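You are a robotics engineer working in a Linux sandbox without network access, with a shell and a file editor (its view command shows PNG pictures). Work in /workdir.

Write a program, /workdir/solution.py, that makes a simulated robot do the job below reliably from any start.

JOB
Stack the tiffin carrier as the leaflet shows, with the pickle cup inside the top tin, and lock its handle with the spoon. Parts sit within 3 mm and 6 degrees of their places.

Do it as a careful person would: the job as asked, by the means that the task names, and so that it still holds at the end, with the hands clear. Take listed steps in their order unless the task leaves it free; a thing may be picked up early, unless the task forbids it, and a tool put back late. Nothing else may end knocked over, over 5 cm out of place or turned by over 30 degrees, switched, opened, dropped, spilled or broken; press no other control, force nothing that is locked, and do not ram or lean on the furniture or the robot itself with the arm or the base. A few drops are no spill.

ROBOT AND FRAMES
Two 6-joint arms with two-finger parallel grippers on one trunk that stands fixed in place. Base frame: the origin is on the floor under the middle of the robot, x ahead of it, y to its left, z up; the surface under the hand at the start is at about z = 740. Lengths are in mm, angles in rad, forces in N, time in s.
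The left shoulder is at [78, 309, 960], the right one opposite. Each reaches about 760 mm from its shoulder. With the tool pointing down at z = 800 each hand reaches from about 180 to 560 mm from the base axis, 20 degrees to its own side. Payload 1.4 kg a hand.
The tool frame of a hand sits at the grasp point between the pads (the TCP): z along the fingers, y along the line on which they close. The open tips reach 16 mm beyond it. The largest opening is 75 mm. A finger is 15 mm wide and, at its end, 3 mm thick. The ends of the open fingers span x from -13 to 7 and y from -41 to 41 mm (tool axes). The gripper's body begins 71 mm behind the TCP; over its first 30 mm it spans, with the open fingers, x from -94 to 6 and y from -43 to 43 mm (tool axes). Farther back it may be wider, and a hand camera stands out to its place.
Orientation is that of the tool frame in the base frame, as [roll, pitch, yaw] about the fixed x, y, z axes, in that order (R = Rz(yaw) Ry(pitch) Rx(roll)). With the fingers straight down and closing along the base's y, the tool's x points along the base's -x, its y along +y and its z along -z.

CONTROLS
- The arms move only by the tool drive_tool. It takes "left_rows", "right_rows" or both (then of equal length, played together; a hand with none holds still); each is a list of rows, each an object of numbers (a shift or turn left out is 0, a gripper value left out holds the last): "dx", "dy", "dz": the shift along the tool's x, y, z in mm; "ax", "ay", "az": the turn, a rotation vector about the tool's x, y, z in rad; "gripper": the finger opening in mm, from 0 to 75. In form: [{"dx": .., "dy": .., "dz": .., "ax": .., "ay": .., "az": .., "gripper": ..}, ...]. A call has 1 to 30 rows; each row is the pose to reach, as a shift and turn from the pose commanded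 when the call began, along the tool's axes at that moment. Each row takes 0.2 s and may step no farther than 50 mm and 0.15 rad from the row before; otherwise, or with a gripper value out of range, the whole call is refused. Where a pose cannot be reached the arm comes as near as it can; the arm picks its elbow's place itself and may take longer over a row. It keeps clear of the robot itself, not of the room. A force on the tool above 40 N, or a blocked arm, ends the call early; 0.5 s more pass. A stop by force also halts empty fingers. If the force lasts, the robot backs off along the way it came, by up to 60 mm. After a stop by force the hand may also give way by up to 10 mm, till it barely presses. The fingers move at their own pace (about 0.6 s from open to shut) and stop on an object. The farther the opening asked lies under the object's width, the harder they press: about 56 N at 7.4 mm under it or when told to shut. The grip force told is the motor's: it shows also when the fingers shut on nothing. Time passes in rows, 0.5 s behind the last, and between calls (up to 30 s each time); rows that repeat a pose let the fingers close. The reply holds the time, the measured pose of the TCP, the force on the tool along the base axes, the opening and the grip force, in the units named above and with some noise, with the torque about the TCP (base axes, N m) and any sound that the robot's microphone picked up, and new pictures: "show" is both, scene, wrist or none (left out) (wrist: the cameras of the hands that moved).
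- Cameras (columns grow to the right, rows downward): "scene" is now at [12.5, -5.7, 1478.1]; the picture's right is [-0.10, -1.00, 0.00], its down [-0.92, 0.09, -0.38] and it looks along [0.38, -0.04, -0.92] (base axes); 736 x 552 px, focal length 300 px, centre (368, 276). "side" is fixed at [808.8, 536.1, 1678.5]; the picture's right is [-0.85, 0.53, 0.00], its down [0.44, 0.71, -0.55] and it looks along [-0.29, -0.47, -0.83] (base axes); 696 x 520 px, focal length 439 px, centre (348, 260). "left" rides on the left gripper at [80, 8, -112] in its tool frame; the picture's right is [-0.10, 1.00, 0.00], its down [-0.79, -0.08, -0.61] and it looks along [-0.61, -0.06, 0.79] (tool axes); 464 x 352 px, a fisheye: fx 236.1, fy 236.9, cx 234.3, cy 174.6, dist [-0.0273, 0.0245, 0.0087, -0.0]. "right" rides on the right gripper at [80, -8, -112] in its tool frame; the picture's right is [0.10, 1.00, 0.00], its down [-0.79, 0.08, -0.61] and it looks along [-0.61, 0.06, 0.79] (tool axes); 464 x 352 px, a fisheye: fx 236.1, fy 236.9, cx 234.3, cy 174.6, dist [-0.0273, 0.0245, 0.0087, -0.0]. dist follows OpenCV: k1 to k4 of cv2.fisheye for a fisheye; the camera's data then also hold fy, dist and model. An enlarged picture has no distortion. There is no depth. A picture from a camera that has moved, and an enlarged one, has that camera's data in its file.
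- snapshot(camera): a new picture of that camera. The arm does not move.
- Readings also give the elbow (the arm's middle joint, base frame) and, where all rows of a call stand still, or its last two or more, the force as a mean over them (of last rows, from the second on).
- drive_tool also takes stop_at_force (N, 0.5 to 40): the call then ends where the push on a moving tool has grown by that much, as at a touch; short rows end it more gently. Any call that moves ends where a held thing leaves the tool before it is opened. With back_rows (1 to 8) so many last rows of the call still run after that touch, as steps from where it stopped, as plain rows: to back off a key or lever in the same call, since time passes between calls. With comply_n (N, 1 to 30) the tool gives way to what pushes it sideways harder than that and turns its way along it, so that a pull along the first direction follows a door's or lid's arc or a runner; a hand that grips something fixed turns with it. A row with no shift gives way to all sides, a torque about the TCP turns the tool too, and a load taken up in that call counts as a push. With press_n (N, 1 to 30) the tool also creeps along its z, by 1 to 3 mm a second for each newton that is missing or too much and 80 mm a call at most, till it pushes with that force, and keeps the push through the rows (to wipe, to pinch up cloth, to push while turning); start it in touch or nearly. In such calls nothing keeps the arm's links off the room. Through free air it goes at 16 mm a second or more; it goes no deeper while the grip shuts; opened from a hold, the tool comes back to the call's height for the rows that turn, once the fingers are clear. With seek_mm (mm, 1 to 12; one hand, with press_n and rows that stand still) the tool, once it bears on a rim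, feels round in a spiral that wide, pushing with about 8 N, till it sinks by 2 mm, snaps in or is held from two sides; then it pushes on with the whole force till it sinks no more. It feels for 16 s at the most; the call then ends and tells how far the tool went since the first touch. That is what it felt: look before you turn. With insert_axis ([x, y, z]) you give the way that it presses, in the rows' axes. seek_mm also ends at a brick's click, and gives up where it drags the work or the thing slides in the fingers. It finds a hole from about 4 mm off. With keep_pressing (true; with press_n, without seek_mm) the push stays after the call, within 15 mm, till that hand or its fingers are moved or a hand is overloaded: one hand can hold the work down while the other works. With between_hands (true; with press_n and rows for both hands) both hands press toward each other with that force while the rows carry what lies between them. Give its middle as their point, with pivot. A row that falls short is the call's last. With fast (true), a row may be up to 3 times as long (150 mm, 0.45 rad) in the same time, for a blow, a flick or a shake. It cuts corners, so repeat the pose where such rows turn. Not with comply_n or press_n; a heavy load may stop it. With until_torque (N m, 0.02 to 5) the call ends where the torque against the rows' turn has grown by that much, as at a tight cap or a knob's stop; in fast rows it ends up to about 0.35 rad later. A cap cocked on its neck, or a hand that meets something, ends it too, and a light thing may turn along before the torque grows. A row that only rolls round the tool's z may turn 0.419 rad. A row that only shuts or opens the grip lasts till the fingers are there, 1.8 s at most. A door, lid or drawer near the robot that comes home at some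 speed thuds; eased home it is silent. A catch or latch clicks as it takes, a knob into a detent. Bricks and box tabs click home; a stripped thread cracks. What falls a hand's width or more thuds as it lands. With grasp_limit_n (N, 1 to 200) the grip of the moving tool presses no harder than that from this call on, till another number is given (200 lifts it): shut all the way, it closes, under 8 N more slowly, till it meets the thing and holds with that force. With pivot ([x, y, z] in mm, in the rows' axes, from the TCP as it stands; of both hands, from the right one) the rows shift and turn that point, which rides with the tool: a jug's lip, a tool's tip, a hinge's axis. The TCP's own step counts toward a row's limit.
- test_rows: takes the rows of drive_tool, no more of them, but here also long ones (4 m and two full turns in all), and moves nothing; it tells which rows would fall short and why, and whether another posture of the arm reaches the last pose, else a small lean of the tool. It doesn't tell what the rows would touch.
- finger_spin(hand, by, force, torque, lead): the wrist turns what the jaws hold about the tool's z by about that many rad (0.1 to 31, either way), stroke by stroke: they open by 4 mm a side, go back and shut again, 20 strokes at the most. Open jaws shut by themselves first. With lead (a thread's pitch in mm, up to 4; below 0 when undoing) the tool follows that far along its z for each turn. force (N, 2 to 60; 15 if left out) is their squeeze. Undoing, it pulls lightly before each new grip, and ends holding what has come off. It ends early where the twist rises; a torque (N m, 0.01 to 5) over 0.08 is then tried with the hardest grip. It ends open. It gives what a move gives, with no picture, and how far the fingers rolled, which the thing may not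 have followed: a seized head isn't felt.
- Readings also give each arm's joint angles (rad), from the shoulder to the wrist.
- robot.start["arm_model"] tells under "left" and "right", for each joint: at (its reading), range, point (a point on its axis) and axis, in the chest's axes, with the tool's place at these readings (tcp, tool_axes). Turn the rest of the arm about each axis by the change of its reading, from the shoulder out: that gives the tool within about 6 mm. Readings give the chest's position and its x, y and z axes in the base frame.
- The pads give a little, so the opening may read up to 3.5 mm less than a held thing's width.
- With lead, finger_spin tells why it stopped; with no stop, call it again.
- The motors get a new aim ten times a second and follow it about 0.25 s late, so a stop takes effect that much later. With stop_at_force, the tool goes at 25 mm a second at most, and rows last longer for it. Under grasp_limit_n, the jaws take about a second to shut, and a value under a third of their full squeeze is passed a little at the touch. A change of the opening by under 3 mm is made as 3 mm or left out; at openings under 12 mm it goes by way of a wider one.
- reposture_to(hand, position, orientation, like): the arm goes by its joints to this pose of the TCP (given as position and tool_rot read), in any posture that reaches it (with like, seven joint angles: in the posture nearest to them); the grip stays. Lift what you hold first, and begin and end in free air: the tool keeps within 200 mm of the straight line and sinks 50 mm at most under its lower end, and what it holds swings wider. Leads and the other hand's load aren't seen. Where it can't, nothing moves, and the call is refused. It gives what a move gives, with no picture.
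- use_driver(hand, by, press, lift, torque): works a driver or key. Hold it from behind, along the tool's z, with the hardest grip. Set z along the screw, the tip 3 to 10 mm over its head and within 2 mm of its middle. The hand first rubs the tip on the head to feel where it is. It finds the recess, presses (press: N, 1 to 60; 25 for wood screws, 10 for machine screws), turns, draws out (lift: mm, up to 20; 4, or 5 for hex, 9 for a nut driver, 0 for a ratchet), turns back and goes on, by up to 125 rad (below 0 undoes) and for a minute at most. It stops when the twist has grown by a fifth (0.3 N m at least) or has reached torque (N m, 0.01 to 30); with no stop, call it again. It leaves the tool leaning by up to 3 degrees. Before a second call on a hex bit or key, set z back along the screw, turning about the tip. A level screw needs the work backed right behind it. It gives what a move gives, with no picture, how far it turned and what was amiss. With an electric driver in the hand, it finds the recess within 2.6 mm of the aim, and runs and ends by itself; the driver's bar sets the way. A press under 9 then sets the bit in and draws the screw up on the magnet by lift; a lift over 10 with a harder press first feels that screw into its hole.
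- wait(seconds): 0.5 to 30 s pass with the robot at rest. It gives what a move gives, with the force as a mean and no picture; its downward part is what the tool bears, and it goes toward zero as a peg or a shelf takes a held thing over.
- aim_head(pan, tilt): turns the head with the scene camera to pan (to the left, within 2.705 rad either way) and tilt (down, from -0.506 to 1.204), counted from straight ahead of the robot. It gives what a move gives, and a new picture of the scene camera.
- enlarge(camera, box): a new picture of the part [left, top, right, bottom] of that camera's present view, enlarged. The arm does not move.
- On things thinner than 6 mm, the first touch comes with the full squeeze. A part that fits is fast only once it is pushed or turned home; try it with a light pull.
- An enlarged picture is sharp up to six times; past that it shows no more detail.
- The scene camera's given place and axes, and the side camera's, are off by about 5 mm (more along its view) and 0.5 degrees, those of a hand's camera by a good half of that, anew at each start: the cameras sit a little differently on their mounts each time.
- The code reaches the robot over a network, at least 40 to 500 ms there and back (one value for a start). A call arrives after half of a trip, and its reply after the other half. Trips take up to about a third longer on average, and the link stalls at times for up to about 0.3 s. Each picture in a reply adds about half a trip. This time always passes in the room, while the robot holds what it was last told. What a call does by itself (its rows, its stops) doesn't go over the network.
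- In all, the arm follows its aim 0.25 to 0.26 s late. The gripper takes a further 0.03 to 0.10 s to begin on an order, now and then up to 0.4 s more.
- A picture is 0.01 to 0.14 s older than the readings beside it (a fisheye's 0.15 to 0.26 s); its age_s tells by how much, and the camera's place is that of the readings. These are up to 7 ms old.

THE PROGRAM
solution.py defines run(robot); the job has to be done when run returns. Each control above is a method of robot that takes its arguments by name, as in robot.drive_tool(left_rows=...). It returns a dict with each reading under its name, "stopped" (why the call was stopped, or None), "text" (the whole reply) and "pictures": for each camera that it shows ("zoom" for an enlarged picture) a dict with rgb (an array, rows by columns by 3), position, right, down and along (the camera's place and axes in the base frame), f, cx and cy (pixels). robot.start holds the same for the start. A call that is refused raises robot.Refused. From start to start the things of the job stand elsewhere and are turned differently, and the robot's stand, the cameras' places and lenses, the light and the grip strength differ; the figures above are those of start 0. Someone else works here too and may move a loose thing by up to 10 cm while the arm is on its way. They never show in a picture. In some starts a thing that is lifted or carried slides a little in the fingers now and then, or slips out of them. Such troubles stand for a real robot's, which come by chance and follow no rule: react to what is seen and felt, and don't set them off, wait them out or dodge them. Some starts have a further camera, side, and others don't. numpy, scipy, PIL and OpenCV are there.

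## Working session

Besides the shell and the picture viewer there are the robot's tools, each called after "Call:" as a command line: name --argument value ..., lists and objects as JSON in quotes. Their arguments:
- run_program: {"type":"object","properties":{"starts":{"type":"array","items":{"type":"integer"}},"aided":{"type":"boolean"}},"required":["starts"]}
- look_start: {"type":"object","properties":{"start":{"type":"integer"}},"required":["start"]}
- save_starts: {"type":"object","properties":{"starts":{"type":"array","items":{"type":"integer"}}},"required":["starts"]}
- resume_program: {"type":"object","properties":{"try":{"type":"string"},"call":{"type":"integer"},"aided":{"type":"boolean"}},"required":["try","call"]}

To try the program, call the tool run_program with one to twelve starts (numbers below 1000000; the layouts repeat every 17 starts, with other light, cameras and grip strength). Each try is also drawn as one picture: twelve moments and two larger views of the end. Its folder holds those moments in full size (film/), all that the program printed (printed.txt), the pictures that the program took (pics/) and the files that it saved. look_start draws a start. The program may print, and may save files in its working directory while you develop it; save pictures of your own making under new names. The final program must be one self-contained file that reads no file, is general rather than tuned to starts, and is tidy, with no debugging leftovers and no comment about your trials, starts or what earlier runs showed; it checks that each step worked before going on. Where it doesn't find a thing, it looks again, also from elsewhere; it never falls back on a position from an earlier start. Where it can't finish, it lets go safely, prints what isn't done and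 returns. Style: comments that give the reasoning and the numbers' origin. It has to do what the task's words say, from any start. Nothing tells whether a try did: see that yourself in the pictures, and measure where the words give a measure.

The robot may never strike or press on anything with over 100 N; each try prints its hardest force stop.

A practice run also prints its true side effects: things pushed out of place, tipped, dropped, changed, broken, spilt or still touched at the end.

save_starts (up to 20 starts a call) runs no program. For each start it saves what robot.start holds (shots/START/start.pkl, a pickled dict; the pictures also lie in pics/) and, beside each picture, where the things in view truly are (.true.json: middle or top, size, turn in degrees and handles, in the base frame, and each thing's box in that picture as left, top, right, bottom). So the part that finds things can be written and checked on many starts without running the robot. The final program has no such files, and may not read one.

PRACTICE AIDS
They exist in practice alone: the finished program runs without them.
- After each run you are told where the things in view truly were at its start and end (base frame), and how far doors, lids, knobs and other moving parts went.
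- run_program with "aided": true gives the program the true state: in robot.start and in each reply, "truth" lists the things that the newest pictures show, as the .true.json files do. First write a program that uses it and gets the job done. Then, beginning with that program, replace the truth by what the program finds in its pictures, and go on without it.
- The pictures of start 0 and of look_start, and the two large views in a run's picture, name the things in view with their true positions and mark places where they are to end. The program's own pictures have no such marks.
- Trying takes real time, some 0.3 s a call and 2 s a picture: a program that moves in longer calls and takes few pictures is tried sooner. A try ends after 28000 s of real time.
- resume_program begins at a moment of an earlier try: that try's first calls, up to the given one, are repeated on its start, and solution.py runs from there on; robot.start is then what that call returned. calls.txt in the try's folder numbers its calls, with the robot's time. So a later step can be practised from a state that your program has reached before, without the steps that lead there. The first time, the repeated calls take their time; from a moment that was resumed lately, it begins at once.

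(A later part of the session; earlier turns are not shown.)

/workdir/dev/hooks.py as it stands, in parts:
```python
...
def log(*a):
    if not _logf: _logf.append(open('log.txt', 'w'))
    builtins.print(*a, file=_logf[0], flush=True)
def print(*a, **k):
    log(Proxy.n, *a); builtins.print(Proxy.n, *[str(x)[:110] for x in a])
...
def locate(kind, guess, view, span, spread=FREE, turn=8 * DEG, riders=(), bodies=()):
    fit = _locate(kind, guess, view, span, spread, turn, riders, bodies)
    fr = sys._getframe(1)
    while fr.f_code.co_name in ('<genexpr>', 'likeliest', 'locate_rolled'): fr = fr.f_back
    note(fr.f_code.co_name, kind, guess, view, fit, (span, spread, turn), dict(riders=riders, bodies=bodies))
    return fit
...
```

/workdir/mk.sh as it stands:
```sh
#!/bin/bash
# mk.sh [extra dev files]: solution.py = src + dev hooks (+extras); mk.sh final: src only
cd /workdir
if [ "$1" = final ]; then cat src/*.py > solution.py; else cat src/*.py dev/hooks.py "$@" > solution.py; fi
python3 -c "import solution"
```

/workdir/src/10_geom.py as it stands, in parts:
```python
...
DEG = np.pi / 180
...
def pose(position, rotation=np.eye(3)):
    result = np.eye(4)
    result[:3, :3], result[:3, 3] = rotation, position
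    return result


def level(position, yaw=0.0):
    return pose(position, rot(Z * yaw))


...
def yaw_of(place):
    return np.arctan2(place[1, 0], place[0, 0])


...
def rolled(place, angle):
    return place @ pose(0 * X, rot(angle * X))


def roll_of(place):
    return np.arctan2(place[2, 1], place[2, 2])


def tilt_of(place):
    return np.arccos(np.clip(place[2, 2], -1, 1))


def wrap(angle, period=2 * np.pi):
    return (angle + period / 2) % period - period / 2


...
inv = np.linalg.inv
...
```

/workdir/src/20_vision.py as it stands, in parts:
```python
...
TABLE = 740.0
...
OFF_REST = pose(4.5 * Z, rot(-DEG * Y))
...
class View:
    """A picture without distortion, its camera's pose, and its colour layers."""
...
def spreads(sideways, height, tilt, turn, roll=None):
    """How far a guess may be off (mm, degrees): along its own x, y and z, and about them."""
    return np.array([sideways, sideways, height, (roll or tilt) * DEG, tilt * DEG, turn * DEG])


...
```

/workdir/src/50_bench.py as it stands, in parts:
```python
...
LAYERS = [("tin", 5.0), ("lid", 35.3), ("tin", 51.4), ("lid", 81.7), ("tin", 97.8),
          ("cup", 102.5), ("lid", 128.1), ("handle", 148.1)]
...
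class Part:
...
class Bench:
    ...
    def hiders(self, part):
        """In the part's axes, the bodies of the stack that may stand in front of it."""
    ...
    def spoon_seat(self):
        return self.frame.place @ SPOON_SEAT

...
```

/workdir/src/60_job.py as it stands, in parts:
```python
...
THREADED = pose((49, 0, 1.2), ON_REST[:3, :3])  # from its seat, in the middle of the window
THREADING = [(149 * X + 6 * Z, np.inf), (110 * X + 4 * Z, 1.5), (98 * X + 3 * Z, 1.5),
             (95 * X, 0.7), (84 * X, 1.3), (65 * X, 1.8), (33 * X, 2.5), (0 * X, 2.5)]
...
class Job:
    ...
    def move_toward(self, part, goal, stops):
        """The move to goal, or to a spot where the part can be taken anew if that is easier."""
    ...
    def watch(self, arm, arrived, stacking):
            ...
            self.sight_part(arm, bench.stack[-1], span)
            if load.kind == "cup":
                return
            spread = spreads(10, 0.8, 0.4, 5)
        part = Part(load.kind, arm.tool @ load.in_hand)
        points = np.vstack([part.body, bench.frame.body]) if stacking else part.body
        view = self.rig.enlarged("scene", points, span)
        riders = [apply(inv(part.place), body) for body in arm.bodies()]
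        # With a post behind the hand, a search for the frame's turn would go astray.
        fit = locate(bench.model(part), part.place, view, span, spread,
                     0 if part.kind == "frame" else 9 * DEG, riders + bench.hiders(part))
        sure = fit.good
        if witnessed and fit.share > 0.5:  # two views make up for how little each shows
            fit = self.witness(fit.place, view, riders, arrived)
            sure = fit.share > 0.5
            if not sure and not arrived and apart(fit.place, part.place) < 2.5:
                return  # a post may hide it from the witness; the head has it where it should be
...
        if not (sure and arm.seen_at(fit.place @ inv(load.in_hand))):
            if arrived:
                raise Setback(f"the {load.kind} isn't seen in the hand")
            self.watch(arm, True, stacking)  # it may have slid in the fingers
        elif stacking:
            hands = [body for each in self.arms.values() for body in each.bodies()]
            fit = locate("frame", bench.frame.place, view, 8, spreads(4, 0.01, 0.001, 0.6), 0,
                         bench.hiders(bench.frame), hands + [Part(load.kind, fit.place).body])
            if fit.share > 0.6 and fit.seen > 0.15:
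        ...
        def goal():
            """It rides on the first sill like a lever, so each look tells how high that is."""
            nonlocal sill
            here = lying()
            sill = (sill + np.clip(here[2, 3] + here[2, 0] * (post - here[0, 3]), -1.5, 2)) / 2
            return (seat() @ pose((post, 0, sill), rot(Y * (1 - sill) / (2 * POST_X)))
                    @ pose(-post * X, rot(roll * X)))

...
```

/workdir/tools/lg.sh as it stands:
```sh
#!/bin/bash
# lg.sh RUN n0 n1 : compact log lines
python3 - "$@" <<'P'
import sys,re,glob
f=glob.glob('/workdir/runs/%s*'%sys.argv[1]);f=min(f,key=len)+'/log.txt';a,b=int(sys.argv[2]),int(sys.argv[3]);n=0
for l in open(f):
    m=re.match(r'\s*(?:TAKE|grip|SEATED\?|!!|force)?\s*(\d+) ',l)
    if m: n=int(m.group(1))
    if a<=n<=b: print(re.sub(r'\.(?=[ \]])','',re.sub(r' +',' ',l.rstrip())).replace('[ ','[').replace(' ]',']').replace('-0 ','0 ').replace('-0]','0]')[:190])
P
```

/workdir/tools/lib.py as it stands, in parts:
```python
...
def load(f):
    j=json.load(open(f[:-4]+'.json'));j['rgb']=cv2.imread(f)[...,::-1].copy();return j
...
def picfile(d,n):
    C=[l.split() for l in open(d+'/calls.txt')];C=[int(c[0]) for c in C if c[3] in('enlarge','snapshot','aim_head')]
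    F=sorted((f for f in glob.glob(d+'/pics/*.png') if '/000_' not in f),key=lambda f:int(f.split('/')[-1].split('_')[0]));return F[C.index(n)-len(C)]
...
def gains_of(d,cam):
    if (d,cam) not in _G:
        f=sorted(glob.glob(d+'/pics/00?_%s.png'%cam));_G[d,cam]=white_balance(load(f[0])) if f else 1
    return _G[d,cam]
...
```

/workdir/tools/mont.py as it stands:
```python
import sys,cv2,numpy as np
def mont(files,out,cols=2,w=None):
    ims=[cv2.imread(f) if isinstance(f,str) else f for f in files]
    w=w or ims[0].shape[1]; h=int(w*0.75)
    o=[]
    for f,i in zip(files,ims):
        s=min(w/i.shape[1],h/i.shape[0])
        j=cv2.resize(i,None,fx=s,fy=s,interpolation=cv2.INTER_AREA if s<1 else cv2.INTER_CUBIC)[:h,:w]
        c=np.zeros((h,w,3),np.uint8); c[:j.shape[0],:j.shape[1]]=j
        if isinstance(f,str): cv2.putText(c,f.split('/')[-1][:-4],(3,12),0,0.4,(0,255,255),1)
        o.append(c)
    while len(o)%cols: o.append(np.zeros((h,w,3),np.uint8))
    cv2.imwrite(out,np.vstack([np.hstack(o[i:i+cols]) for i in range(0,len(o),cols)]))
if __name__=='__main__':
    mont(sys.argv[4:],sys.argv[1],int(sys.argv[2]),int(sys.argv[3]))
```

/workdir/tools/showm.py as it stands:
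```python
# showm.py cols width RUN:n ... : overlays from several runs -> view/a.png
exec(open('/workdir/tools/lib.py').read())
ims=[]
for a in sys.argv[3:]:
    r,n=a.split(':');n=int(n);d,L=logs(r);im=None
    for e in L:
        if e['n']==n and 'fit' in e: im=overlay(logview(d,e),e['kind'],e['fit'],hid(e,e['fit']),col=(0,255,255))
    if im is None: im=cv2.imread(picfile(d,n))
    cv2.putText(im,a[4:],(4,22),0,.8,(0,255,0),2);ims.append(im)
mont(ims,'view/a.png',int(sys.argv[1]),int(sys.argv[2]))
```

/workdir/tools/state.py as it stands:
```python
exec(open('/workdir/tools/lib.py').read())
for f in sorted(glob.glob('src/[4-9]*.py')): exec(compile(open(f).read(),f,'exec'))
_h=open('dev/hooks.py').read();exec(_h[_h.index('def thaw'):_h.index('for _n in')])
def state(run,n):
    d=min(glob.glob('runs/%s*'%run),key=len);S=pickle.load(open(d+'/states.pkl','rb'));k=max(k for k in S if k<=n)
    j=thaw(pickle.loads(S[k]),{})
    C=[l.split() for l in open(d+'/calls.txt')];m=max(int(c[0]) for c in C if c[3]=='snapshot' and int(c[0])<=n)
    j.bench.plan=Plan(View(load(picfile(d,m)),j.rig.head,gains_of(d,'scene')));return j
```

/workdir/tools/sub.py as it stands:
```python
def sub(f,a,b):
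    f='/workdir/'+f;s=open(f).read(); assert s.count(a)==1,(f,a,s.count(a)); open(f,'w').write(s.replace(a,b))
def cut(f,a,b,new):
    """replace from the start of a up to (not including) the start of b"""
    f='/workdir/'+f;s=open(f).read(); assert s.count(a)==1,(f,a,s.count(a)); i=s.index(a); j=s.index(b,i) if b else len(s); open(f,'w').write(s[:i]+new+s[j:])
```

```bash
cd /workdir && python3 - <<'E'
exec(open('/workdir/tools/sub.py').read())
sub('src/60_job.py','''                return  # a post may hide it from the witness; the head has it where it should be
''','''                return  # a post may hide it from the witness; the head has it where it should be
        if sure and load.kind == "spoon":  # beyond the readings' error, it has rolled in the fingers
            roll = roll_of(inv(arm.reading @ load.in_hand) @ fit.place)
            load.in_hand = rolled(load.in_hand, roll - np.clip(roll, -6 * DEG, 6 * DEG))
''')
E
tools/lg.sh 048_start137 70 100 | cut -c1-200; grep -n "class Fit" -A22 src/20_vision.py; grep -n "^EDGES" -A16 src/20_vision.py
```

```text
 grip 70 0 -> 2.8 shift [7.4 12 -7.5] skew [2.9 3.1 3.8] sag [0.3 -2.1 -0.9 -0.9 -1.6 -1.6] F [-1.2 1.4 0.3]
 72 sight_load frame 0.78/0.67 [469.1 68.1 777.6] t2.5 y-162 d[-0.9 -0.9 -0.6] r[-0.3 0.4 -0.3] F[0 -1 -4] T 465 66 778 y19 t2
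 in hand off [0.7 -1.1 2.2] [0.6 -0.1 0.2]
 74 sight_load frame 0.79/0.68 [348.7 -1.7 785.9] t0.7 y-92 d[0 -0.3 0] r[0.1 0 0.1] F[-3 5 -3] T 350 12 782 y92 t3
 in hand off [0.6 -1.4 2.2] [0.4 -0.1 0.1]
 75 watch frame 0.73/0.54 [355.6 17.2 784.3] t2.4 y-81 d[6.9 18.9 -1.6] r[2.3 1 10.5] F[-3 5 -3] T 350 12 782 y92 t3
 80 watch frame 0.68/0.47 [345.9 -1 751.1] t1.0 y-84 d[-2.6 -1.6 -0.7] r[0.6 0.2 7.5] F[-2 3 -2] T 340 -3 748 y81 t1
 81 sight_load frame 0.75/0.65 [348.8 0.8 750.9] t0.2 y-92 d[0.3 0.2 -0.9] r[0.1 -0.4 -0.2] F[-2 3 -2] T 340 -3 748 y81 t1
 in hand off [0.6 -1.2 3.2] [0.4 -0.5 0.3]
 82 watch frame 0.68/0.48 [346.1 -0.9 750.8] t1.0 y-84 d[-2.6 -1.7 -0.1] r[0.6 0.6 8] F[-2 3 -2] T 340 -3 748 y81 t1
82 Trying again: the frame isn't seen in the hand
 grip 90 24 -> 23.8 shift [7.4 12 -7.5] skew [2.9 3.1 3.8] sag [0.4 -13.7 -7.7 -13.8 5.9 -3.7] F [-0.7 -0.5 -0.4]
 94 examine frame 0.85/0.44 [480.1 63.6 740.3] t0.2 y-161 d[1 0.1 0.1] r[0 0 0.3] F[1 2 2] T 472 62 740 y19 t0
 95 examine tin on frame 0.37/0.37 [442.3 59.3 763.3] t0.2 y-176 d[-37.8 -4.3 18.1] r[0 -0.1 -15.5] F[1 2 2] T 563 -114 740 y-89 t0
 96 examine tin on frame 0.25/0.25 [464.2 63 766.2] t0.8 y-177 d[-16 -0.6 -1.1] r[-0.3 0.5 -16.4] F[1 2 2] T 563 -114 740 y-89 t0
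TAKE 97 t=147 frame left [480.1 63.6 740.3] -> [350 0 740] lean 30 cost 0.9 90
 99 sight_part frame 0.81/0.81 [485 38.3 754.1] t4.7 y-165 d[4.8 -25.3 13.8] r[-2.6 -4.1 -4.2] F[-1 1 -1] T 472 62 740 y19 t0
323:class Fit:
324-    """A fitted pose; of the samples in view, `share` lie on a step, and `seen` of them all."""
325-
326-    def __init__(self, place, hits=0.0, shown=1, total=1):
327-        self.place, self.share, self.seen = place, hits / max(shown, 1), hits / total
328-
329-    @property
330-    def good(self):
331-        return self.share > 0.5 and self.seen > 0.22
332-
333-
334-def spreads(sideways, height, tilt, turn, roll=None):
335-    """How far a guess may be off (mm, degrees): along its own x, y and z, and about them."""
336-    return np.array([sideways, sideways, height, (roll or tilt) * DEG, tilt * DEG, turn * DEG])
337-
338-
339-def spread_axes(guess):
340-    """Takes a shift and turn from the base axes to those of the guess, laid level."""
341-    return np.kron(np.eye(2), rot(-Z * yaw_of(guess)))
342-
343-
344-FREE = spreads(50, 12, 8, 15)
345-UNLEVELLED = spreads(50, 12, 0.6, 15)
192:EDGES = {"frame": frame_edges, "frame base": lambda _: ring(RADIUS["frame"], HEIGHT["frame"], PALE),
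193-         "tin": tin_edges, "tin on frame": lowest_tin_edges,
194-         "lid": lid_edges, "lid in tin": seated_lid_edges,
195-         "cup": lambda _: ring(RADIUS["cup"], HEIGHT["cup"], PALE, count=48),
196-         "cup in tin": lambda _: ring(RADIUS["cup"], HEIGHT["cup"], BRIGHT, falling=-1, count=48),
197-         "handle": handle_edges, "spoon": spoon_edges, "spoon shank": shank_edges,
198-         "spoon on table": lying_spoon_edges, "fingers": finger_edges}
199-
200-# ------------------------------------------------------------------ vision
201-
202-
203-def camera_place(picture):
204-    axes = np.column_stack([picture["right"], picture["down"], picture["along"]])
205-    return pose(picture["position"], Rotation.from_matrix(axes).as_matrix())
206-
207-
208-TABLE_COLOUR = np.array([100, 67, 60])  # a dull red, as the cameras show it on average
```

```bash
cd /workdir && python3 tools/showm.py 3 520 048_start137:75 048_start137:80 046_start122:113 | tail -3; grep -n "def frame_edges" -A18 src/20_vision.py
```

```text
71:def frame_edges(eye):
72-    rows = [EDGES["frame base"](eye)]
73-    for x in (-POST_X, POST_X):
74-        # The posts mirror the table, so their sides are faint; their flat tips shine.
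75-        rows.append(box_outline(np.array([x, 0, 90]), (1.5, 7, 73), eye, ANY, 14, axes=(2,)))
76-        for s in (-1, 1):
77-            edge = x + 0.7 * s
78-            rows.append(line((edge, -3, POST_TOP), (edge, 3, POST_TOP), s * X, PALE, 3))
79-            rows.append(line((x - 0.5, 3 * s, POST_TOP), (x + 0.5, 3 * s, POST_TOP),
80-                             s * Y, PALE, 3))
81-    return np.vstack(rows)
82-
83-
84-def radius_at_rim(edges, eye):
85-    """How far from a tin's axis the sight to each sample passes the height of its rim."""
86-    sight = eye - edges[:, :3]
87-    share = (HEIGHT["tin"] - edges[:, 2:3]) / np.maximum(sight[:, 2:], 1)
88-    return norm(edges[:, :2] + share * sight[:, :2])
89-
```

View /workdir/view/a.png

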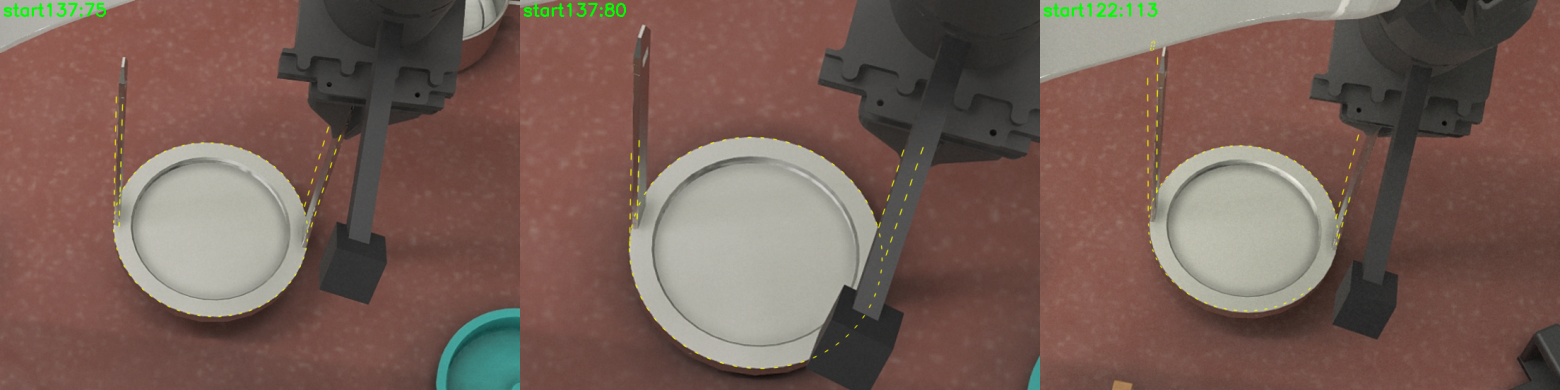

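```bash
cd /workdir && cat tools/regress.py | head -40; cat > tools/t_fwatch.py <<'E'
exec(open('/workdir/tools/lib.py').read())
R=[]
for d in sorted(glob.glob('runs/04[4-8]*')):
    try: L=[e for e in pickle.load(open(d+'/log.pkl','rb')) if e['who']=='watch' and e['kind']=='frame' and e['a'][0]>8]
    except Exception: continue
    for e in L[:1]:
        T=[t for t in e['truth'] if t['name']=='tiffin frame'][0]
        view=View(load(picfile(d,e['n'])),e['cam'],gains_of(d,'scene'))
        out=[wrap(yaw_of(e['guess'])-T['yaw']*DEG,np.pi)/DEG]
        for model,turn in (('frame',5),('frame',0.7),('frame base',0.1)):
            f=locate(model,e['guess'],view,e['a'][0],spreads(20,6,4,turn),0,**e['k'])
            out+=[wrap(yaw_of(f.place)-T['yaw']*DEG,np.pi)/DEG,tilt_of(f.place)/DEG-T['tilt'],f.share]
        R.append(out)
R=np.array(R);np.set_printoptions(precision=2,suppress=True)
print(len(R));print('rms',np.sqrt((R**2).mean(0)));print('max',abs(R).max(0));print('min',abs(R).min(0))
E
python3 tools/t_fwatch.py
```

```text
# regress.py RUNGLOB kinds(comma) [who,..] : re-runs logged locate calls with the present code
import os;os.environ['OMP_NUM_THREADS']=os.environ['OPENBLAS_NUM_THREADS']='1'
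exec(open('/workdir/tools/lib.py').read())
import multiprocessing,collections
cv2.setNumThreads(0)
kinds=sys.argv[2].split(',');who=sys.argv[3].split(',') if len(sys.argv)>3 else ['sight_part','sight_load','watch','examine']
J=[(d,e) for d in sorted(glob.glob('runs/'+sys.argv[1])) for e in pickle.load(open(d+'/log.pkl','rb')) if e['who'] in who and e['kind'] in kinds and (e['who']!='examine' or e['share']>.45)]
def one(i):
    d,e=J[i];f=locate(e['kind'],e['guess'],logview(d,e),*e['a'],**e['k']);return f.share,f.place
R=multiprocessing.Pool().map(one,range(len(J)));S=collections.defaultdict(list);out=[]
for (d,e),(s,p) in zip(J,R):
    S[e['who'],e['kind']].append((e['share'],s));a,b=offset(e['fit'],p)
    if abs(s-e['share'])>.08 or norm(a)>2.5 or norm(b)>2.5*DEG: out.append((s-e['share'],'%s %d %s %s %.2f->%.2f d%s r%s'%(d[5:],e['n'],e['who'],e['kind'],e['share'],s,a,b/DEG)))
out.sort();print(len(out),'differ');[print(o) for _,o in (out if len(out)<22 else out[:12]+out[-8:])]
for k,v in S.items(): v=np.array(v);print(k,len(v),'mean %.3f %.3f'%tuple(v.mean(0)),'min %.2f %.2f'%tuple(v.min(0)))
48
rms [2.43 2.1  0.37 0.91 2.35 0.43 0.9  2.44 0.28 0.96]
max [14.32 11.56  1.18  0.98 14.71  1.25  0.98 14.32  0.51  0.98]
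min [0.01 0.   0.   0.49 0.01 0.03 0.53 0.02 0.   0.92]
```

```bash
cd /workdir && python3 - <<'E'
exec(open('/workdir/tools/sub.py').read())
sub('src/60_job.py','''        # With a post behind the hand, a search for the frame's turn would go astray.
        fit = locate(bench.model(part), part.place, view, span, spread,
                     0 if part.kind == "frame" else 9 * DEG, riders + bench.hiders(part))
''','''        model, turn = bench.model(part), 9 * DEG
        if part.kind == "frame":  # one post is behind the hand, and the other edge on
            model, turn, spread = "frame base", 0, spreads(20, 6, 4, 0.1)
        fit = locate(model, part.place, view, span, spread, turn, riders + bench.hiders(part))
''')
E
cat > /tmp/t2.py <<'E'
exec(open('/workdir/tools/state.py').read())
import time
for run,n in (('046_start122',494),('046_start124',500),('046_start127',500)):
    j=state(run,n); b=j.bench
    while len(b.layers)<8: b.layers.append(Part(LAYERS[len(b.layers)][0],pose(Z*LAYERS[len(b.layers)][1])))
    print(run,b.frame.place[:3,3],[r.place[:3,3] for r in b.rest])
    for x,y,yaw in ((250,40,-95),(210,150,-80),(230,-100,-100),(330,-220,-90),(330,-220,-30),(330,-220,60),(260,250,170)):
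        p=Part('spoon',level((x,y,TABLE),yaw*DEG)@OFF_REST); b.loose=[p]; t=time.time()
        m=j.move_toward(p,b.spoon_seat()@THREADED,THREADING)
        print('  ',x,y,yaw,'cost %.1f'%m.cost,m.hand,m.stacking,m.part and (np.array(m.grasp.family[0]),round(m.grasp.lean/DEG),m.goal[:2,3],round(yaw_of(m.goal)/DEG)),'%.0fs'%(time.time()-t),flush=True)
E
timeout 500 python3 /tmp/t2.py
```

```text
046_start122 [374.3   0.7 740.3] [array([249.9,  46.2, 756.5])]
   250 40 -95 cost 5.2 right True (array([ -7.5, -15. ]), 20, array([372.9, -68.3]), -92) 1s
   210 150 -80 cost 4.2 right True (array([ -7.5, -15. ]), 20, array([372.9, -68.3]), -92) 1s
   230 -100 -100 cost 3.6 right True (array([ -7.5, -15. ]), 20, array([372.9, -68.3]), -92) 0s
   330 -220 -90 cost 3.6 right True (array([ -7.5, -15. ]), 20, array([372.9, -68.3]), -92) 0s
   330 -220 -30 cost inf None False None 3s
   330 -220 60 cost 57.5 left False (array([-30. , -37.5]), 0, array([342., 284.]), -150) 6s
   260 250 170 cost inf None False None 5s
046_start124 [413.2   0.6 740.1] [array([297.1,  68.1, 757.1])]
   250 40 -95 cost 3.1 right True (array([ 0. , -7.5]), 20, array([410.9, -68.3]), -92) 0s
   210 150 -80 cost 4.0 right True (array([ -7.5, -15. ]), 20, array([410.9, -68.3]), -92) 1s
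   230 -100 -100 cost 3.4 right True (array([ -7.5, -15. ]), 20, array([410.9, -68.3]), -92) 0s
   330 -220 -90 cost 3.1 right True (array([ 0. , -7.5]), 20, array([410.9, -68.3]), -92) 0s
   330 -220 -30 cost inf None False None 3s
   330 -220 60 cost 30.5 left False (array([-22.5, -30. ]), 10, array([432., 194.]), -150) 9s
   260 250 170 cost inf None False None 5s
046_start127 [352.4  -1.6 740.1] [array([169.3, 214.1, 752.3])]
   250 40 -95 cost 8.5 right False (array([7.5, 0. ]), 20, array([ 468., -238.]), -150) 7s
   210 150 -80 cost 4.3 right True (array([ -7.5, -15. ]), 20, array([349.3, -70.4]), -93) 1s
   230 -100 -100 cost 3.6 right True (array([ -7.5, -15. ]), 20, array([349.3, -70.4]), -93) 0s
   330 -220 -90 cost 3.6 right True (array([ -7.5, -15. ]), 20, array([349.3, -70.4]), -93) 0s
   330 -220 -30 cost inf None False None 3s
   330 -220 60 cost 51.4 left False (array([-30. , -37.5]), 0, array([360., 194.]), -150) 6s
   260 250 170 cost inf None False None 5s
```

```bash
cd /workdir && ./mk.sh && cp -r src bak/src_run050
```

```text
(no output)
```

Call:
run_program --starts '[149,150,151,152,153,154,155,156,157,159,160,161]' --aided false

```text
start 149: the program ran to its end; ended at 1011 s after 563 calls; force stops 0; side effects: none; picture: runs/050_start149/film.png
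truly, at the start (base frame, mm): tiffin frame middle [461.0, 11.0, 829.0], turned -72.0 degrees; tiffin tin middle [453.0, 188.0, 764.0], turned -91.0 degrees; tin lid middle [261.0, 190.0, 750.0], turned -110.0 degrees; tiffin tin middle [451.0, -160.0, 764.0], turned -169.0 degrees; tin lid middle [271.0, -287.0, 750.0], turned -78.0 degrees; tiffin tin middle [281.0, 419.0, 764.0], turned -106.0 degrees; tin lid middle [514.0, -344.0, 750.0], turned -65.0 degrees; pickle cup middle [411.0, 324.0, 752.0], turned -102.0 degrees; carrying handle middle [312.0, -90.0, 763.0], turned 107.0 degrees; locking spoon middle [188.0, 3.0, 761.0], turned -93.0 degrees; spoon rest middle [189.0, 8.0, 752.0], turned -93.0 degrees; leaflet middle [674.0, 296.0, 873.0], turned -97.0 degrees
truly, at the end (base frame, mm): tiffin frame middle [369.0, -17.0, 829.0], turned -94.0 degrees; tiffin tin middle [369.0, -18.0, 862.0], turned -93.0 degrees; tin lid middle [370.0, -18.0, 878.0], turned -134.0 degrees; tiffin tin middle [370.0, -17.0, 769.0], turned -94.0 degrees; tin lid middle [370.0, -17.0, 832.0], turned 88.0 degrees; tiffin tin middle [370.0, -17.0, 815.0], turned 86.0 degrees; tin lid middle [370.0, -17.0, 785.0], turned -58.0 degrees; pickle cup middle [369.0, -17.0, 854.0], turned 123.0 degrees; carrying handle middle [369.0, -17.0, 911.0], turned -94.0 degrees; locking spoon middle [367.0, -36.0, 896.0], turned -94.0 degrees
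han@48 fra@82 tin@117 ok lid@163 ok tin@205 ok lid@249 ok tin@288 ok cup@329 ok lid@367 ok han@410 ok spo@463 spo@524 cpu 136

start 150: the program ran to its end; ended at 1129 s after 592 calls; force stops 0; side effects: none; picture: runs/050_start150/film.png
truly, at the start (base frame, mm): tiffin frame middle [543.0, 94.0, 829.0], turned -9.0 degrees; tiffin tin middle [579.0, 292.0, 764.0], turned -77.0 degrees; tin lid middle [420.0, 235.0, 750.0], turned -90.0 degrees; tiffin tin middle [572.0, -114.0, 764.0], turned 43.0 degrees; tin lid middle [405.0, -119.0, 750.0], turned -78.0 degrees; tiffin tin middle [378.0, 464.0, 764.0], turned 109.0 degrees; tin lid middle [546.0, -310.0, 750.0], turned 137.0 degrees; pickle cup middle [400.0, 339.0, 752.0], turned 129.0 degrees; carrying handle middle [407.0, 64.0, 763.0], turned -95.0 degrees; locking spoon middle [294.0, 103.0, 761.0], turned -90.0 degrees; spoon rest middle [294.0, 109.0, 752.0], turned -90.0 degrees
truly, at the end (base frame, mm): tiffin frame middle [404.0, -2.0, 829.0], turned -92.0 degrees; tiffin tin middle [405.0, -1.0, 862.0], turned -92.0 degrees; tin lid middle [405.0, -2.0, 785.0], turned -32.0 degrees; tiffin tin middle [405.0, -2.0, 815.0], turned 88.0 degrees; tin lid middle [405.0, -1.0, 832.0], turned -30.0 degrees; tiffin tin middle [405.0, -2.0, 769.0], turned -92.0 degrees; tin lid middle [405.0, 0.0, 878.0], turned -175.0 degrees; pickle cup middle [405.0, -2.0, 854.0], turned 107.0 degrees; carrying handle middle [405.0, -1.0, 911.0], turned 88.0 degrees; locking spoon middle [403.0, -20.0, 896.0], turned -92.0 degrees
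lid@27 han@51 fra@77 tin@106 ok lid@153 ok tin@188 ok lid@236 ok tin@272 ok cup@314 NO cup@364 ok lid@404 ok han@446 ok spo@489 spo@551 cpu 101

start 151: the program ran to its end; ended at 1295 s after 746 calls; force stops 0; side effects: none; picture: runs/050_start151/film.png
truly, at the start (base frame, mm): tiffin frame middle [504.0, 44.0, 829.0], turned 86.0 degrees; tiffin tin middle [471.0, 220.0, 764.0], turned 95.0 degrees; tin lid middle [227.0, 248.0, 750.0], turned -89.0 degrees; tiffin tin middle [561.0, -105.0, 764.0], turned 2.0 degrees; tin lid middle [313.0, -162.0, 750.0], turned 0.0 degrees; tiffin tin middle [420.0, 388.0, 764.0], turned -32.0 degrees; tin lid middle [542.0, -285.0, 750.0], turned 19.0 degrees; pickle cup middle [292.0, 356.0, 752.0], turned -19.0 degrees; carrying handle middle [349.0, 114.0, 763.0], turned -94.0 degrees; locking spoon middle [203.0, 42.0, 761.0], turned -113.0 degrees; spoon rest middle [205.0, 47.0, 752.0], turned -113.0 degrees
truly, at the end (base frame, mm): tiffin frame middle [389.0, -24.0, 829.0], turned 81.0 degrees; tiffin tin middle [390.0, -24.0, 815.0], turned 81.0 degrees; tin lid middle [391.0, -23.0, 878.0], turned -138.0 degrees; tiffin tin middle [390.0, -23.0, 769.0], turned 81.0 degrees; tin lid middle [390.0, -23.0, 785.0], turned -110.0 degrees; tiffin tin middle [390.0, -23.0, 862.0], turned -99.0 degrees; tin lid middle [390.0, -24.0, 832.0], turned 99.0 degrees; pickle cup middle [390.0, -24.0, 854.0], turned 176.0 degrees; carrying handle middle [390.0, -23.0, 911.0], turned 81.0 degrees; locking spoon middle [385.0, -42.0, 896.0], turned -99.0 degrees
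han@36 fra@63 tin@103 ok lid@165 ok tin@206 tin@241 ok lid@282 ok tin@326 ok cup@370 NO cup@405 ok lid@433 ok han@490 ok spo@547 spo@610 spo@674 spo@715 cpu 167

start 152: the program ran to its end; ended at 1073 s after 554 calls; force stops 0; side effects: none; picture: runs/050_start152/film.png
truly, at the start (base frame, mm): tiffin frame middle [489.0, -29.0, 829.0], turned 58.0 degrees; tiffin tin middle [486.0, 189.0, 764.0], turned -116.0 degrees; tin lid middle [316.0, 144.0, 750.0], turned -75.0 degrees; tiffin tin middle [618.0, -203.0, 764.0], turned 162.0 degrees; tin lid middle [309.0, -177.0, 750.0], turned -88.0 degrees; tiffin tin middle [496.0, 388.0, 764.0], turned 99.0 degrees; tin lid middle [432.0, -349.0, 750.0], turned -159.0 degrees; pickle cup middle [333.0, 308.0, 752.0], turned 14.0 degrees; carrying handle middle [314.0, -22.0, 763.0], turned -104.0 degrees; locking spoon middle [215.0, -43.0, 761.0], turned -92.0 degrees; spoon rest middle [215.0, -38.0, 752.0], turned -92.0 degrees
truly, at the end (base frame, mm): tiffin frame middle [370.0, -1.0, 829.0], turned 88.0 degrees; tiffin tin middle [371.0, -1.0, 862.0], turned 88.0 degrees; tin lid middle [372.0, -1.0, 878.0], turned -77.0 degrees; tiffin tin middle [370.0, -1.0, 769.0], turned -92.0 degrees; tin lid middle [372.0, -1.0, 832.0], turned -100.0 degrees; tiffin tin middle [371.0, -1.0, 815.0], turned -92.0 degrees; tin lid middle [370.0, -1.0, 785.0], turned 160.0 degrees; pickle cup middle [370.0, -1.0, 854.0], turned 13.0 degrees; carrying handle middle [371.0, 0.0, 911.0], turned 88.0 degrees; locking spoon middle [369.0, -20.0, 896.0], turned -93.0 degrees
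han@26 fra@55 tin@91 ok lid@130 ok tin@164 ok lid@203 ok tin@236 ok cup@283 ok lid@325 ok han@360 ok spo@402 spo@455 spo@522 cpu 93

start 153: the program ran to its end; ended at 1176 s after 628 calls; force stops 0; side effects: none; picture: runs/050_start153/film.png
truly, at the start (base frame, mm): tiffin frame middle [605.0, 5.0, 829.0], turned -32.0 degrees; tiffin tin middle [590.0, 187.0, 764.0], turned -99.0 degrees; tin lid middle [439.0, 205.0, 750.0], turned -80.0 degrees; tiffin tin middle [725.0, -180.0, 764.0], turned -38.0 degrees; tin lid middle [436.0, -238.0, 750.0], turned -95.0 degrees; tiffin tin middle [599.0, 427.0, 764.0], turned 172.0 degrees; tin lid middle [520.0, -423.0, 750.0], turned 80.0 degrees; pickle cup middle [429.0, 440.0, 752.0], turned -163.0 degrees; carrying handle middle [434.0, -26.0, 763.0], turned -111.0 degrees; locking spoon middle [313.0, 73.0, 761.0], turned -101.0 degrees; spoon rest middle [315.0, 78.0, 752.0], turned -101.0 degrees
truly, at the end (base frame, mm): tiffin frame middle [416.0, 6.0, 829.0], turned -88.0 degrees; tiffin tin middle [417.0, 5.0, 815.0], turned 92.0 degrees; tin lid middle [417.0, 5.0, 785.0], turned -98.0 degrees; tiffin tin middle [417.0, 7.0, 862.0], turned 92.0 degrees; tin lid middle [418.0, 6.0, 832.0], turned -133.0 degrees; tiffin tin middle [417.0, 5.0, 769.0], turned 92.0 degrees; tin lid middle [417.0, 6.0, 878.0], turned 152.0 degrees; pickle cup middle [415.0, 7.0, 854.0], turned 78.0 degrees; carrying handle middle [416.0, 7.0, 911.0], turned -89.0 degrees; locking spoon middle [415.0, -13.0, 896.0], turned -88.0 degrees
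279 Trying again: the lid isn't where it was
han@28 fra@68 tin@108 ok lid@151 ok tin@192 tin@232 ok lid@276 lid@286 ok tin@336 ok cup@385 ok lid@417 ok han@459 ok spo@501 spo@565 cpu 96

start 154: the program ran to its end; ended at 1046 s after 613 calls; force stops 0; side effects: none; picture: runs/050_start154/film.png
truly, at the start (base frame, mm): tiffin frame middle [471.0, 62.0, 829.0], turned 19.0 degrees; tiffin tin middle [494.0, 285.0, 764.0], turned -44.0 degrees; tin lid middle [318.0, 217.0, 750.0], turned -90.0 degrees; tiffin tin middle [563.0, -114.0, 764.0], turned -89.0 degrees; tin lid middle [279.0, -187.0, 750.0], turned -120.0 degrees; tiffin tin middle [476.0, 460.0, 764.0], turned -176.0 degrees; tin lid middle [561.0, -388.0, 750.0], turned -158.0 degrees; pickle cup middle [251.0, 406.0, 752.0], turned 146.0 degrees; carrying handle middle [336.0, 70.0, 763.0], turned -99.0 degrees; locking spoon middle [207.0, 123.0, 761.0], turned -98.0 degrees; spoon rest middle [208.0, 129.0, 752.0], turned -98.0 degrees
truly, at the end (base frame, mm): tiffin frame middle [376.0, 2.0, 829.0], turned 93.0 degrees; tiffin tin middle [378.0, 2.0, 815.0], turned -87.0 degrees; tin lid middle [378.0, 1.0, 785.0], turned 2.0 degrees; tiffin tin middle [378.0, 1.0, 862.0], turned -87.0 degrees; tin lid middle [378.0, 2.0, 878.0], turned -167.0 degrees; tiffin tin middle [378.0, 1.0, 769.0], turned 93.0 degrees; tin lid middle [378.0, 2.0, 832.0], turned -136.0 degrees; pickle cup middle [377.0, 2.0, 854.0], turned -15.0 degrees; carrying handle middle [376.0, 3.0, 911.0], turned -87.0 degrees; locking spoon middle [376.0, -17.0, 896.0], turned -87.0 degrees; spoon rest middle [208.0, 128.0, 752.0], turned -98.0 degrees
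han@27 fra@59 tin@91 ok lid@138 ok tin@177 ok lid@223 ok tin@266 ok cup@308 ok lid@349 ok han@383 ok spo@424 spo@485 spo@552 spo@588 cpu 108

start 155: the program ran to its end; ended at 1146 s after 601 calls; force stops 0; side effects: none; picture: runs/050_start155/film.png
truly, at the start (base frame, mm): tiffin frame middle [471.0, 187.0, 829.0], turned 94.0 degrees; tiffin tin middle [488.0, 340.0, 764.0], turned -166.0 degrees; tin lid middle [285.0, 404.0, 750.0], turned -176.0 degrees; tiffin tin middle [490.0, -44.0, 764.0], turned 91.0 degrees; tin lid middle [317.0, -123.0, 750.0], turned 77.0 degrees; tiffin tin middle [351.0, 601.0, 764.0], turned -117.0 degrees; tin lid middle [477.0, -307.0, 750.0], turned -63.0 degrees; pickle cup middle [479.0, 509.0, 752.0], turned -89.0 degrees; carrying handle middle [334.0, 115.0, 763.0], turned -89.0 degrees; locking spoon middle [261.0, 136.0, 761.0], turned -90.0 degrees; spoon rest middle [262.0, 141.0, 752.0], turned -90.0 degrees
truly, at the end (base frame, mm): tiffin frame middle [384.0, 1.0, 829.0], turned 88.0 degrees; tiffin tin middle [385.0, 0.0, 815.0], turned 88.0 degrees; tin lid middle [386.0, 0.0, 878.0], turned 43.0 degrees; tiffin tin middle [385.0, 0.0, 862.0], turned 88.0 degrees; tin lid middle [385.0, 0.0, 832.0], turned 115.0 degrees; tiffin tin middle [385.0, 0.0, 769.0], turned 88.0 degrees; tin lid middle [385.0, 1.0, 785.0], turned -65.0 degrees; pickle cup middle [385.0, 0.0, 854.0], turned 168.0 degrees; carrying handle middle [385.0, 1.0, 911.0], turned -92.0 degrees; locking spoon middle [382.0, -20.0, 896.0], turned -92.0 degrees; spoon rest middle [261.0, 141.0, 752.0], turned -90.0 degrees
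88 Trying again: the frame isn't where it was
tin@24 han@55 fra@81 fra@96 tin@126 ok lid@161 ok tin@195 ok lid@233 ok tin@267 tin@293 ok cup@331 ok lid@382 ok han@419 ok spo@475 spo@525 spo@574 cpu 127

start 156: the program ran to its end; ended at 1183 s after 624 calls; force stops 0; side effects: none; picture: runs/050_start156/film.png
truly, at the start (base frame, mm): tiffin frame middle [517.0, 81.0, 829.0], turned 7.0 degrees; tiffin tin middle [523.0, 293.0, 764.0], turned -115.0 degrees; tin lid middle [345.0, 227.0, 750.0], turned 165.0 degrees; tiffin tin middle [655.0, -92.0, 764.0], turned 170.0 degrees; tin lid middle [423.0, -92.0, 750.0], turned 45.0 degrees; tiffin tin middle [466.0, 494.0, 764.0], turned 69.0 degrees; tin lid middle [422.0, -283.0, 750.0], turned 75.0 degrees; pickle cup middle [293.0, 452.0, 752.0], turned -162.0 degrees; carrying handle middle [335.0, 70.0, 763.0], turned -90.0 degrees; locking spoon middle [244.0, 38.0, 761.0], turned -95.0 degrees; spoon rest middle [245.0, 43.0, 752.0], turned -95.0 degrees
truly, at the end (base frame, mm): tiffin frame middle [376.0, -3.0, 829.0], turned 86.0 degrees; tiffin tin middle [377.0, -3.0, 815.0], turned 86.0 degrees; tin lid middle [377.0, -3.0, 878.0], turned -158.0 degrees; tiffin tin middle [377.0, -3.0, 862.0], turned -94.0 degrees; tin lid middle [377.0, -4.0, 832.0], turned -169.0 degrees; tiffin tin middle [377.0, -4.0, 769.0], turned -95.0 degrees; tin lid middle [377.0, -3.0, 785.0], turned 120.0 degrees; pickle cup middle [376.0, -3.0, 854.0], turned 161.0 degrees; carrying handle middle [376.0, -2.0, 911.0], turned -95.0 degrees; locking spoon middle [374.0, -21.0, 896.0], turned -95.0 degrees
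233 Trying again: the tin doesn't line up with its place
410 Trying again: the lid isn't where it was
lid@27 han@53 fra@79 tin@113 ok lid@157 ok tin@192 tin@251 ok lid@296 ok tin@332 ok cup@370 ok lid@407 ok lid@418 ok han@459 ok spo@504 spo@554 spo@599 cpu 103

start 157: the program ran to its end; ended at 1109 s after 690 calls; force stops 0; side effects: none; picture: runs/050_start157/film.png
truly, at the start (base frame, mm): tiffin frame middle [403.0, -30.0, 829.0], turned -91.0 degrees; tiffin tin middle [526.0, 140.0, 764.0], turned -22.0 degrees; tin lid middle [299.0, 211.0, 750.0], turned 63.0 degrees; tiffin tin middle [464.0, -195.0, 764.0], turned 39.0 degrees; tin lid middle [240.0, -286.0, 750.0], turned -7.0 degrees; tiffin tin middle [422.0, 417.0, 764.0], turned -93.0 degrees; tin lid middle [437.0, -481.0, 750.0], turned 137.0 degrees; pickle cup middle [516.0, 279.0, 752.0], turned -77.0 degrees; carrying handle middle [274.0, -59.0, 763.0], turned -86.0 degrees; locking spoon middle [198.0, -99.0, 761.0], turned -88.0 degrees; spoon rest middle [198.0, -94.0, 752.0], turned -88.0 degrees
truly, at the end (base frame, mm): tiffin frame middle [355.0, -3.0, 829.0], turned -91.0 degrees; tiffin tin middle [356.0, -4.0, 815.0], turned -91.0 degrees; tin lid middle [356.0, -4.0, 833.0], turned 62.0 degrees; tiffin tin middle [356.0, -4.0, 863.0], turned 89.0 degrees; tin lid middle [356.0, -4.0, 879.0], turned -38.0 degrees; tiffin tin middle [356.0, -3.0, 769.0], turned 89.0 degrees; tin lid middle [356.0, -3.0, 785.0], turned 168.0 degrees; pickle cup middle [356.0, -5.0, 855.0], turned -149.0 degrees; carrying handle middle [355.0, -3.0, 912.0], turned -91.0 degrees; locking spoon middle [354.0, -23.0, 896.0], turned -92.0 degrees; spoon rest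 middle [198.0, -94.0, 752.0], turned -88.0 degrees
han@27 fra@60 tin@91 ok lid@143 ok tin@190 ok lid@245 ok tin@280 ok cup@319 ok lid@360 ok han@400 ok spo@450 spo@507 spo@554 spo@583 spo@620 spo@661 cpu 112

start 159: the program ran to its end; ended at 1426 s after 704 calls; force stops 0; side effects: none; picture: runs/050_start159/film.png
truly, at the start (base frame, mm): tiffin frame middle [423.0, -32.0, 829.0], turned 78.0 degrees; tiffin tin middle [474.0, 192.0, 764.0], turned -100.0 degrees; tin lid middle [333.0, 181.0, 750.0], turned -94.0 degrees; tiffin tin middle [544.0, -266.0, 764.0], turned 83.0 degrees; tin lid middle [401.0, -226.0, 750.0], turned -80.0 degrees; tiffin tin middle [432.0, 379.0, 764.0], turned -48.0 degrees; tin lid middle [348.0, -405.0, 750.0], turned -61.0 degrees; pickle cup middle [570.0, -124.0, 752.0], turned 121.0 degrees; carrying handle middle [295.0, -47.0, 763.0], turned -98.0 degrees; locking spoon middle [196.0, 1.0, 761.0], turned -105.0 degrees; spoon rest middle [198.0, 6.0, 752.0], turned -105.0 degrees
truly, at the end (base frame, mm): tiffin frame middle [373.0, -32.0, 829.0], turned 86.0 degrees; tiffin tin middle [374.0, -31.0, 862.0], turned -95.0 degrees; tin lid middle [374.0, -31.0, 878.0], turned -108.0 degrees; tiffin tin middle [374.0, -32.0, 769.0], turned -94.0 degrees; tin lid middle [374.0, -32.0, 785.0], turned -154.0 degrees; tiffin tin middle [374.0, -32.0, 815.0], turned -94.0 degrees; tin lid middle [375.0, -32.0, 832.0], turned 104.0 degrees; pickle cup middle [374.0, -32.0, 854.0], turned 159.0 degrees; carrying handle middle [374.0, -31.0, 911.0], turned 86.0 degrees; locking spoon middle [371.0, -51.0, 896.0], turned -95.0 degrees
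han@51 fra@85 tin@121 ok lid@160 ok tin@201 ok lid@245 ok tin@283 tin@313 ok cup@353 ok lid@394 ok han@445 han@476 ok spo@532 spo@605 spo@673 cpu 171

start 160: the program ran to its end; ended at 1450 s after 726 calls; force stops 0; side effects: none; picture: runs/050_start160/film.png
truly, at the start (base frame, mm): tiffin frame middle [567.0, 101.0, 829.0], turned -84.0 degrees; tiffin tin middle [529.0, 279.0, 764.0], turned -52.0 degrees; tin lid middle [334.0, 223.0, 750.0], turned -98.0 degrees; tiffin tin middle [556.0, -68.0, 764.0], turned 23.0 degrees; tin lid middle [313.0, -231.0, 750.0], turned -114.0 degrees; tiffin tin middle [514.0, 496.0, 764.0], turned 77.0 degrees; tin lid middle [554.0, -297.0, 750.0], turned 24.0 degrees; pickle cup middle [311.0, 400.0, 752.0], turned 30.0 degrees; carrying handle middle [413.0, 97.0, 763.0], turned -178.0 degrees; locking spoon middle [293.0, 0.0, 761.0], turned -80.0 degrees; spoon rest middle [293.0, 5.0, 752.0], turned -80.0 degrees
truly, at the end (base frame, mm): tiffin frame middle [409.0, 5.0, 829.0], turned -92.0 degrees; tiffin tin middle [410.0, 6.0, 862.0], turned -92.0 degrees; tin lid middle [410.0, 5.0, 785.0], turned -150.0 degrees; tiffin tin middle [410.0, 6.0, 769.0], turned 88.0 degrees; tin lid middle [411.0, 6.0, 878.0], turned -146.0 degrees; tiffin tin middle [409.0, 6.0, 815.0], turned -92.0 degrees; tin lid middle [410.0, 7.0, 832.0], turned 23.0 degrees; pickle cup middle [410.0, 5.0, 854.0], turned 9.0 degrees; carrying handle middle [409.0, 6.0, 911.0], turned 88.0 degrees; locking spoon middle [407.0, -14.0, 896.0], turned -92.0 degrees
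27 Trying again: the handle isn't where it was
han@24 han@34 fra@81 tin@119 ok lid@160 ok tin@195 ok lid@246 ok tin@290 ok cup@328 ok lid@364 ok han@405 ok spo@444 spo@500 spo@547 spo@571 spo@596 spo@636 spo@663 spo@700 cpu 133

start 161: the program ran to its end; ended at 1158 s after 784 calls; force stops 0; side effects: none; picture: runs/050_start161/film.png
truly, at the start (base frame, mm): tiffin frame middle [434.0, 162.0, 829.0], turned 177.0 degrees; tiffin tin middle [532.0, 370.0, 764.0], turned -74.0 degrees; tin lid middle [354.0, 348.0, 750.0], turned 49.0 degrees; tiffin tin middle [540.0, -25.0, 764.0], turned 90.0 degrees; tin lid middle [305.0, 3.0, 750.0], turned -83.0 degrees; tiffin tin middle [513.0, 593.0, 764.0], turned 115.0 degrees; tin lid middle [466.0, -208.0, 750.0], turned 125.0 degrees; pickle cup middle [342.0, 532.0, 752.0], turned -148.0 degrees; carrying handle middle [285.0, 165.0, 763.0], turned -116.0 degrees; locking spoon middle [181.0, 210.0, 761.0], turned -90.0 degrees; spoon rest middle [181.0, 215.0, 752.0], turned -90.0 degrees
truly, at the end (base frame, mm): tiffin frame middle [359.0, 1.0, 829.0], turned -94.0 degrees; tiffin tin middle [359.0, 1.0, 769.0], turned 87.0 degrees; tin lid middle [360.0, 0.0, 878.0], turned 45.0 degrees; tiffin tin middle [360.0, 1.0, 862.0], turned 86.0 degrees; tin lid middle [359.0, 1.0, 832.0], turned -96.0 degrees; tiffin tin middle [358.0, 1.0, 815.0], turned -94.0 degrees; tin lid middle [359.0, 1.0, 785.0], turned 112.0 degrees; pickle cup middle [360.0, 1.0, 854.0], turned 53.0 degrees; carrying handle middle [360.0, 1.0, 911.0], turned -94.0 degrees; locking spoon middle [357.0, -18.0, 896.0], turned -95.0 degrees; spoon rest middle [178.0, 221.0, 752.0], turned -92.0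 degrees
551 Trying again: the fingers don't get round the spoon
lid@52 fra@80 tin@112 ok lid@165 ok tin@207 ok lid@251 ok tin@289 ok cup@335 NO cup@367 ok lid@397 ok han@436 ok spo@493 spo@574 spo@683 spo@731 spo@759 cpu 159
```

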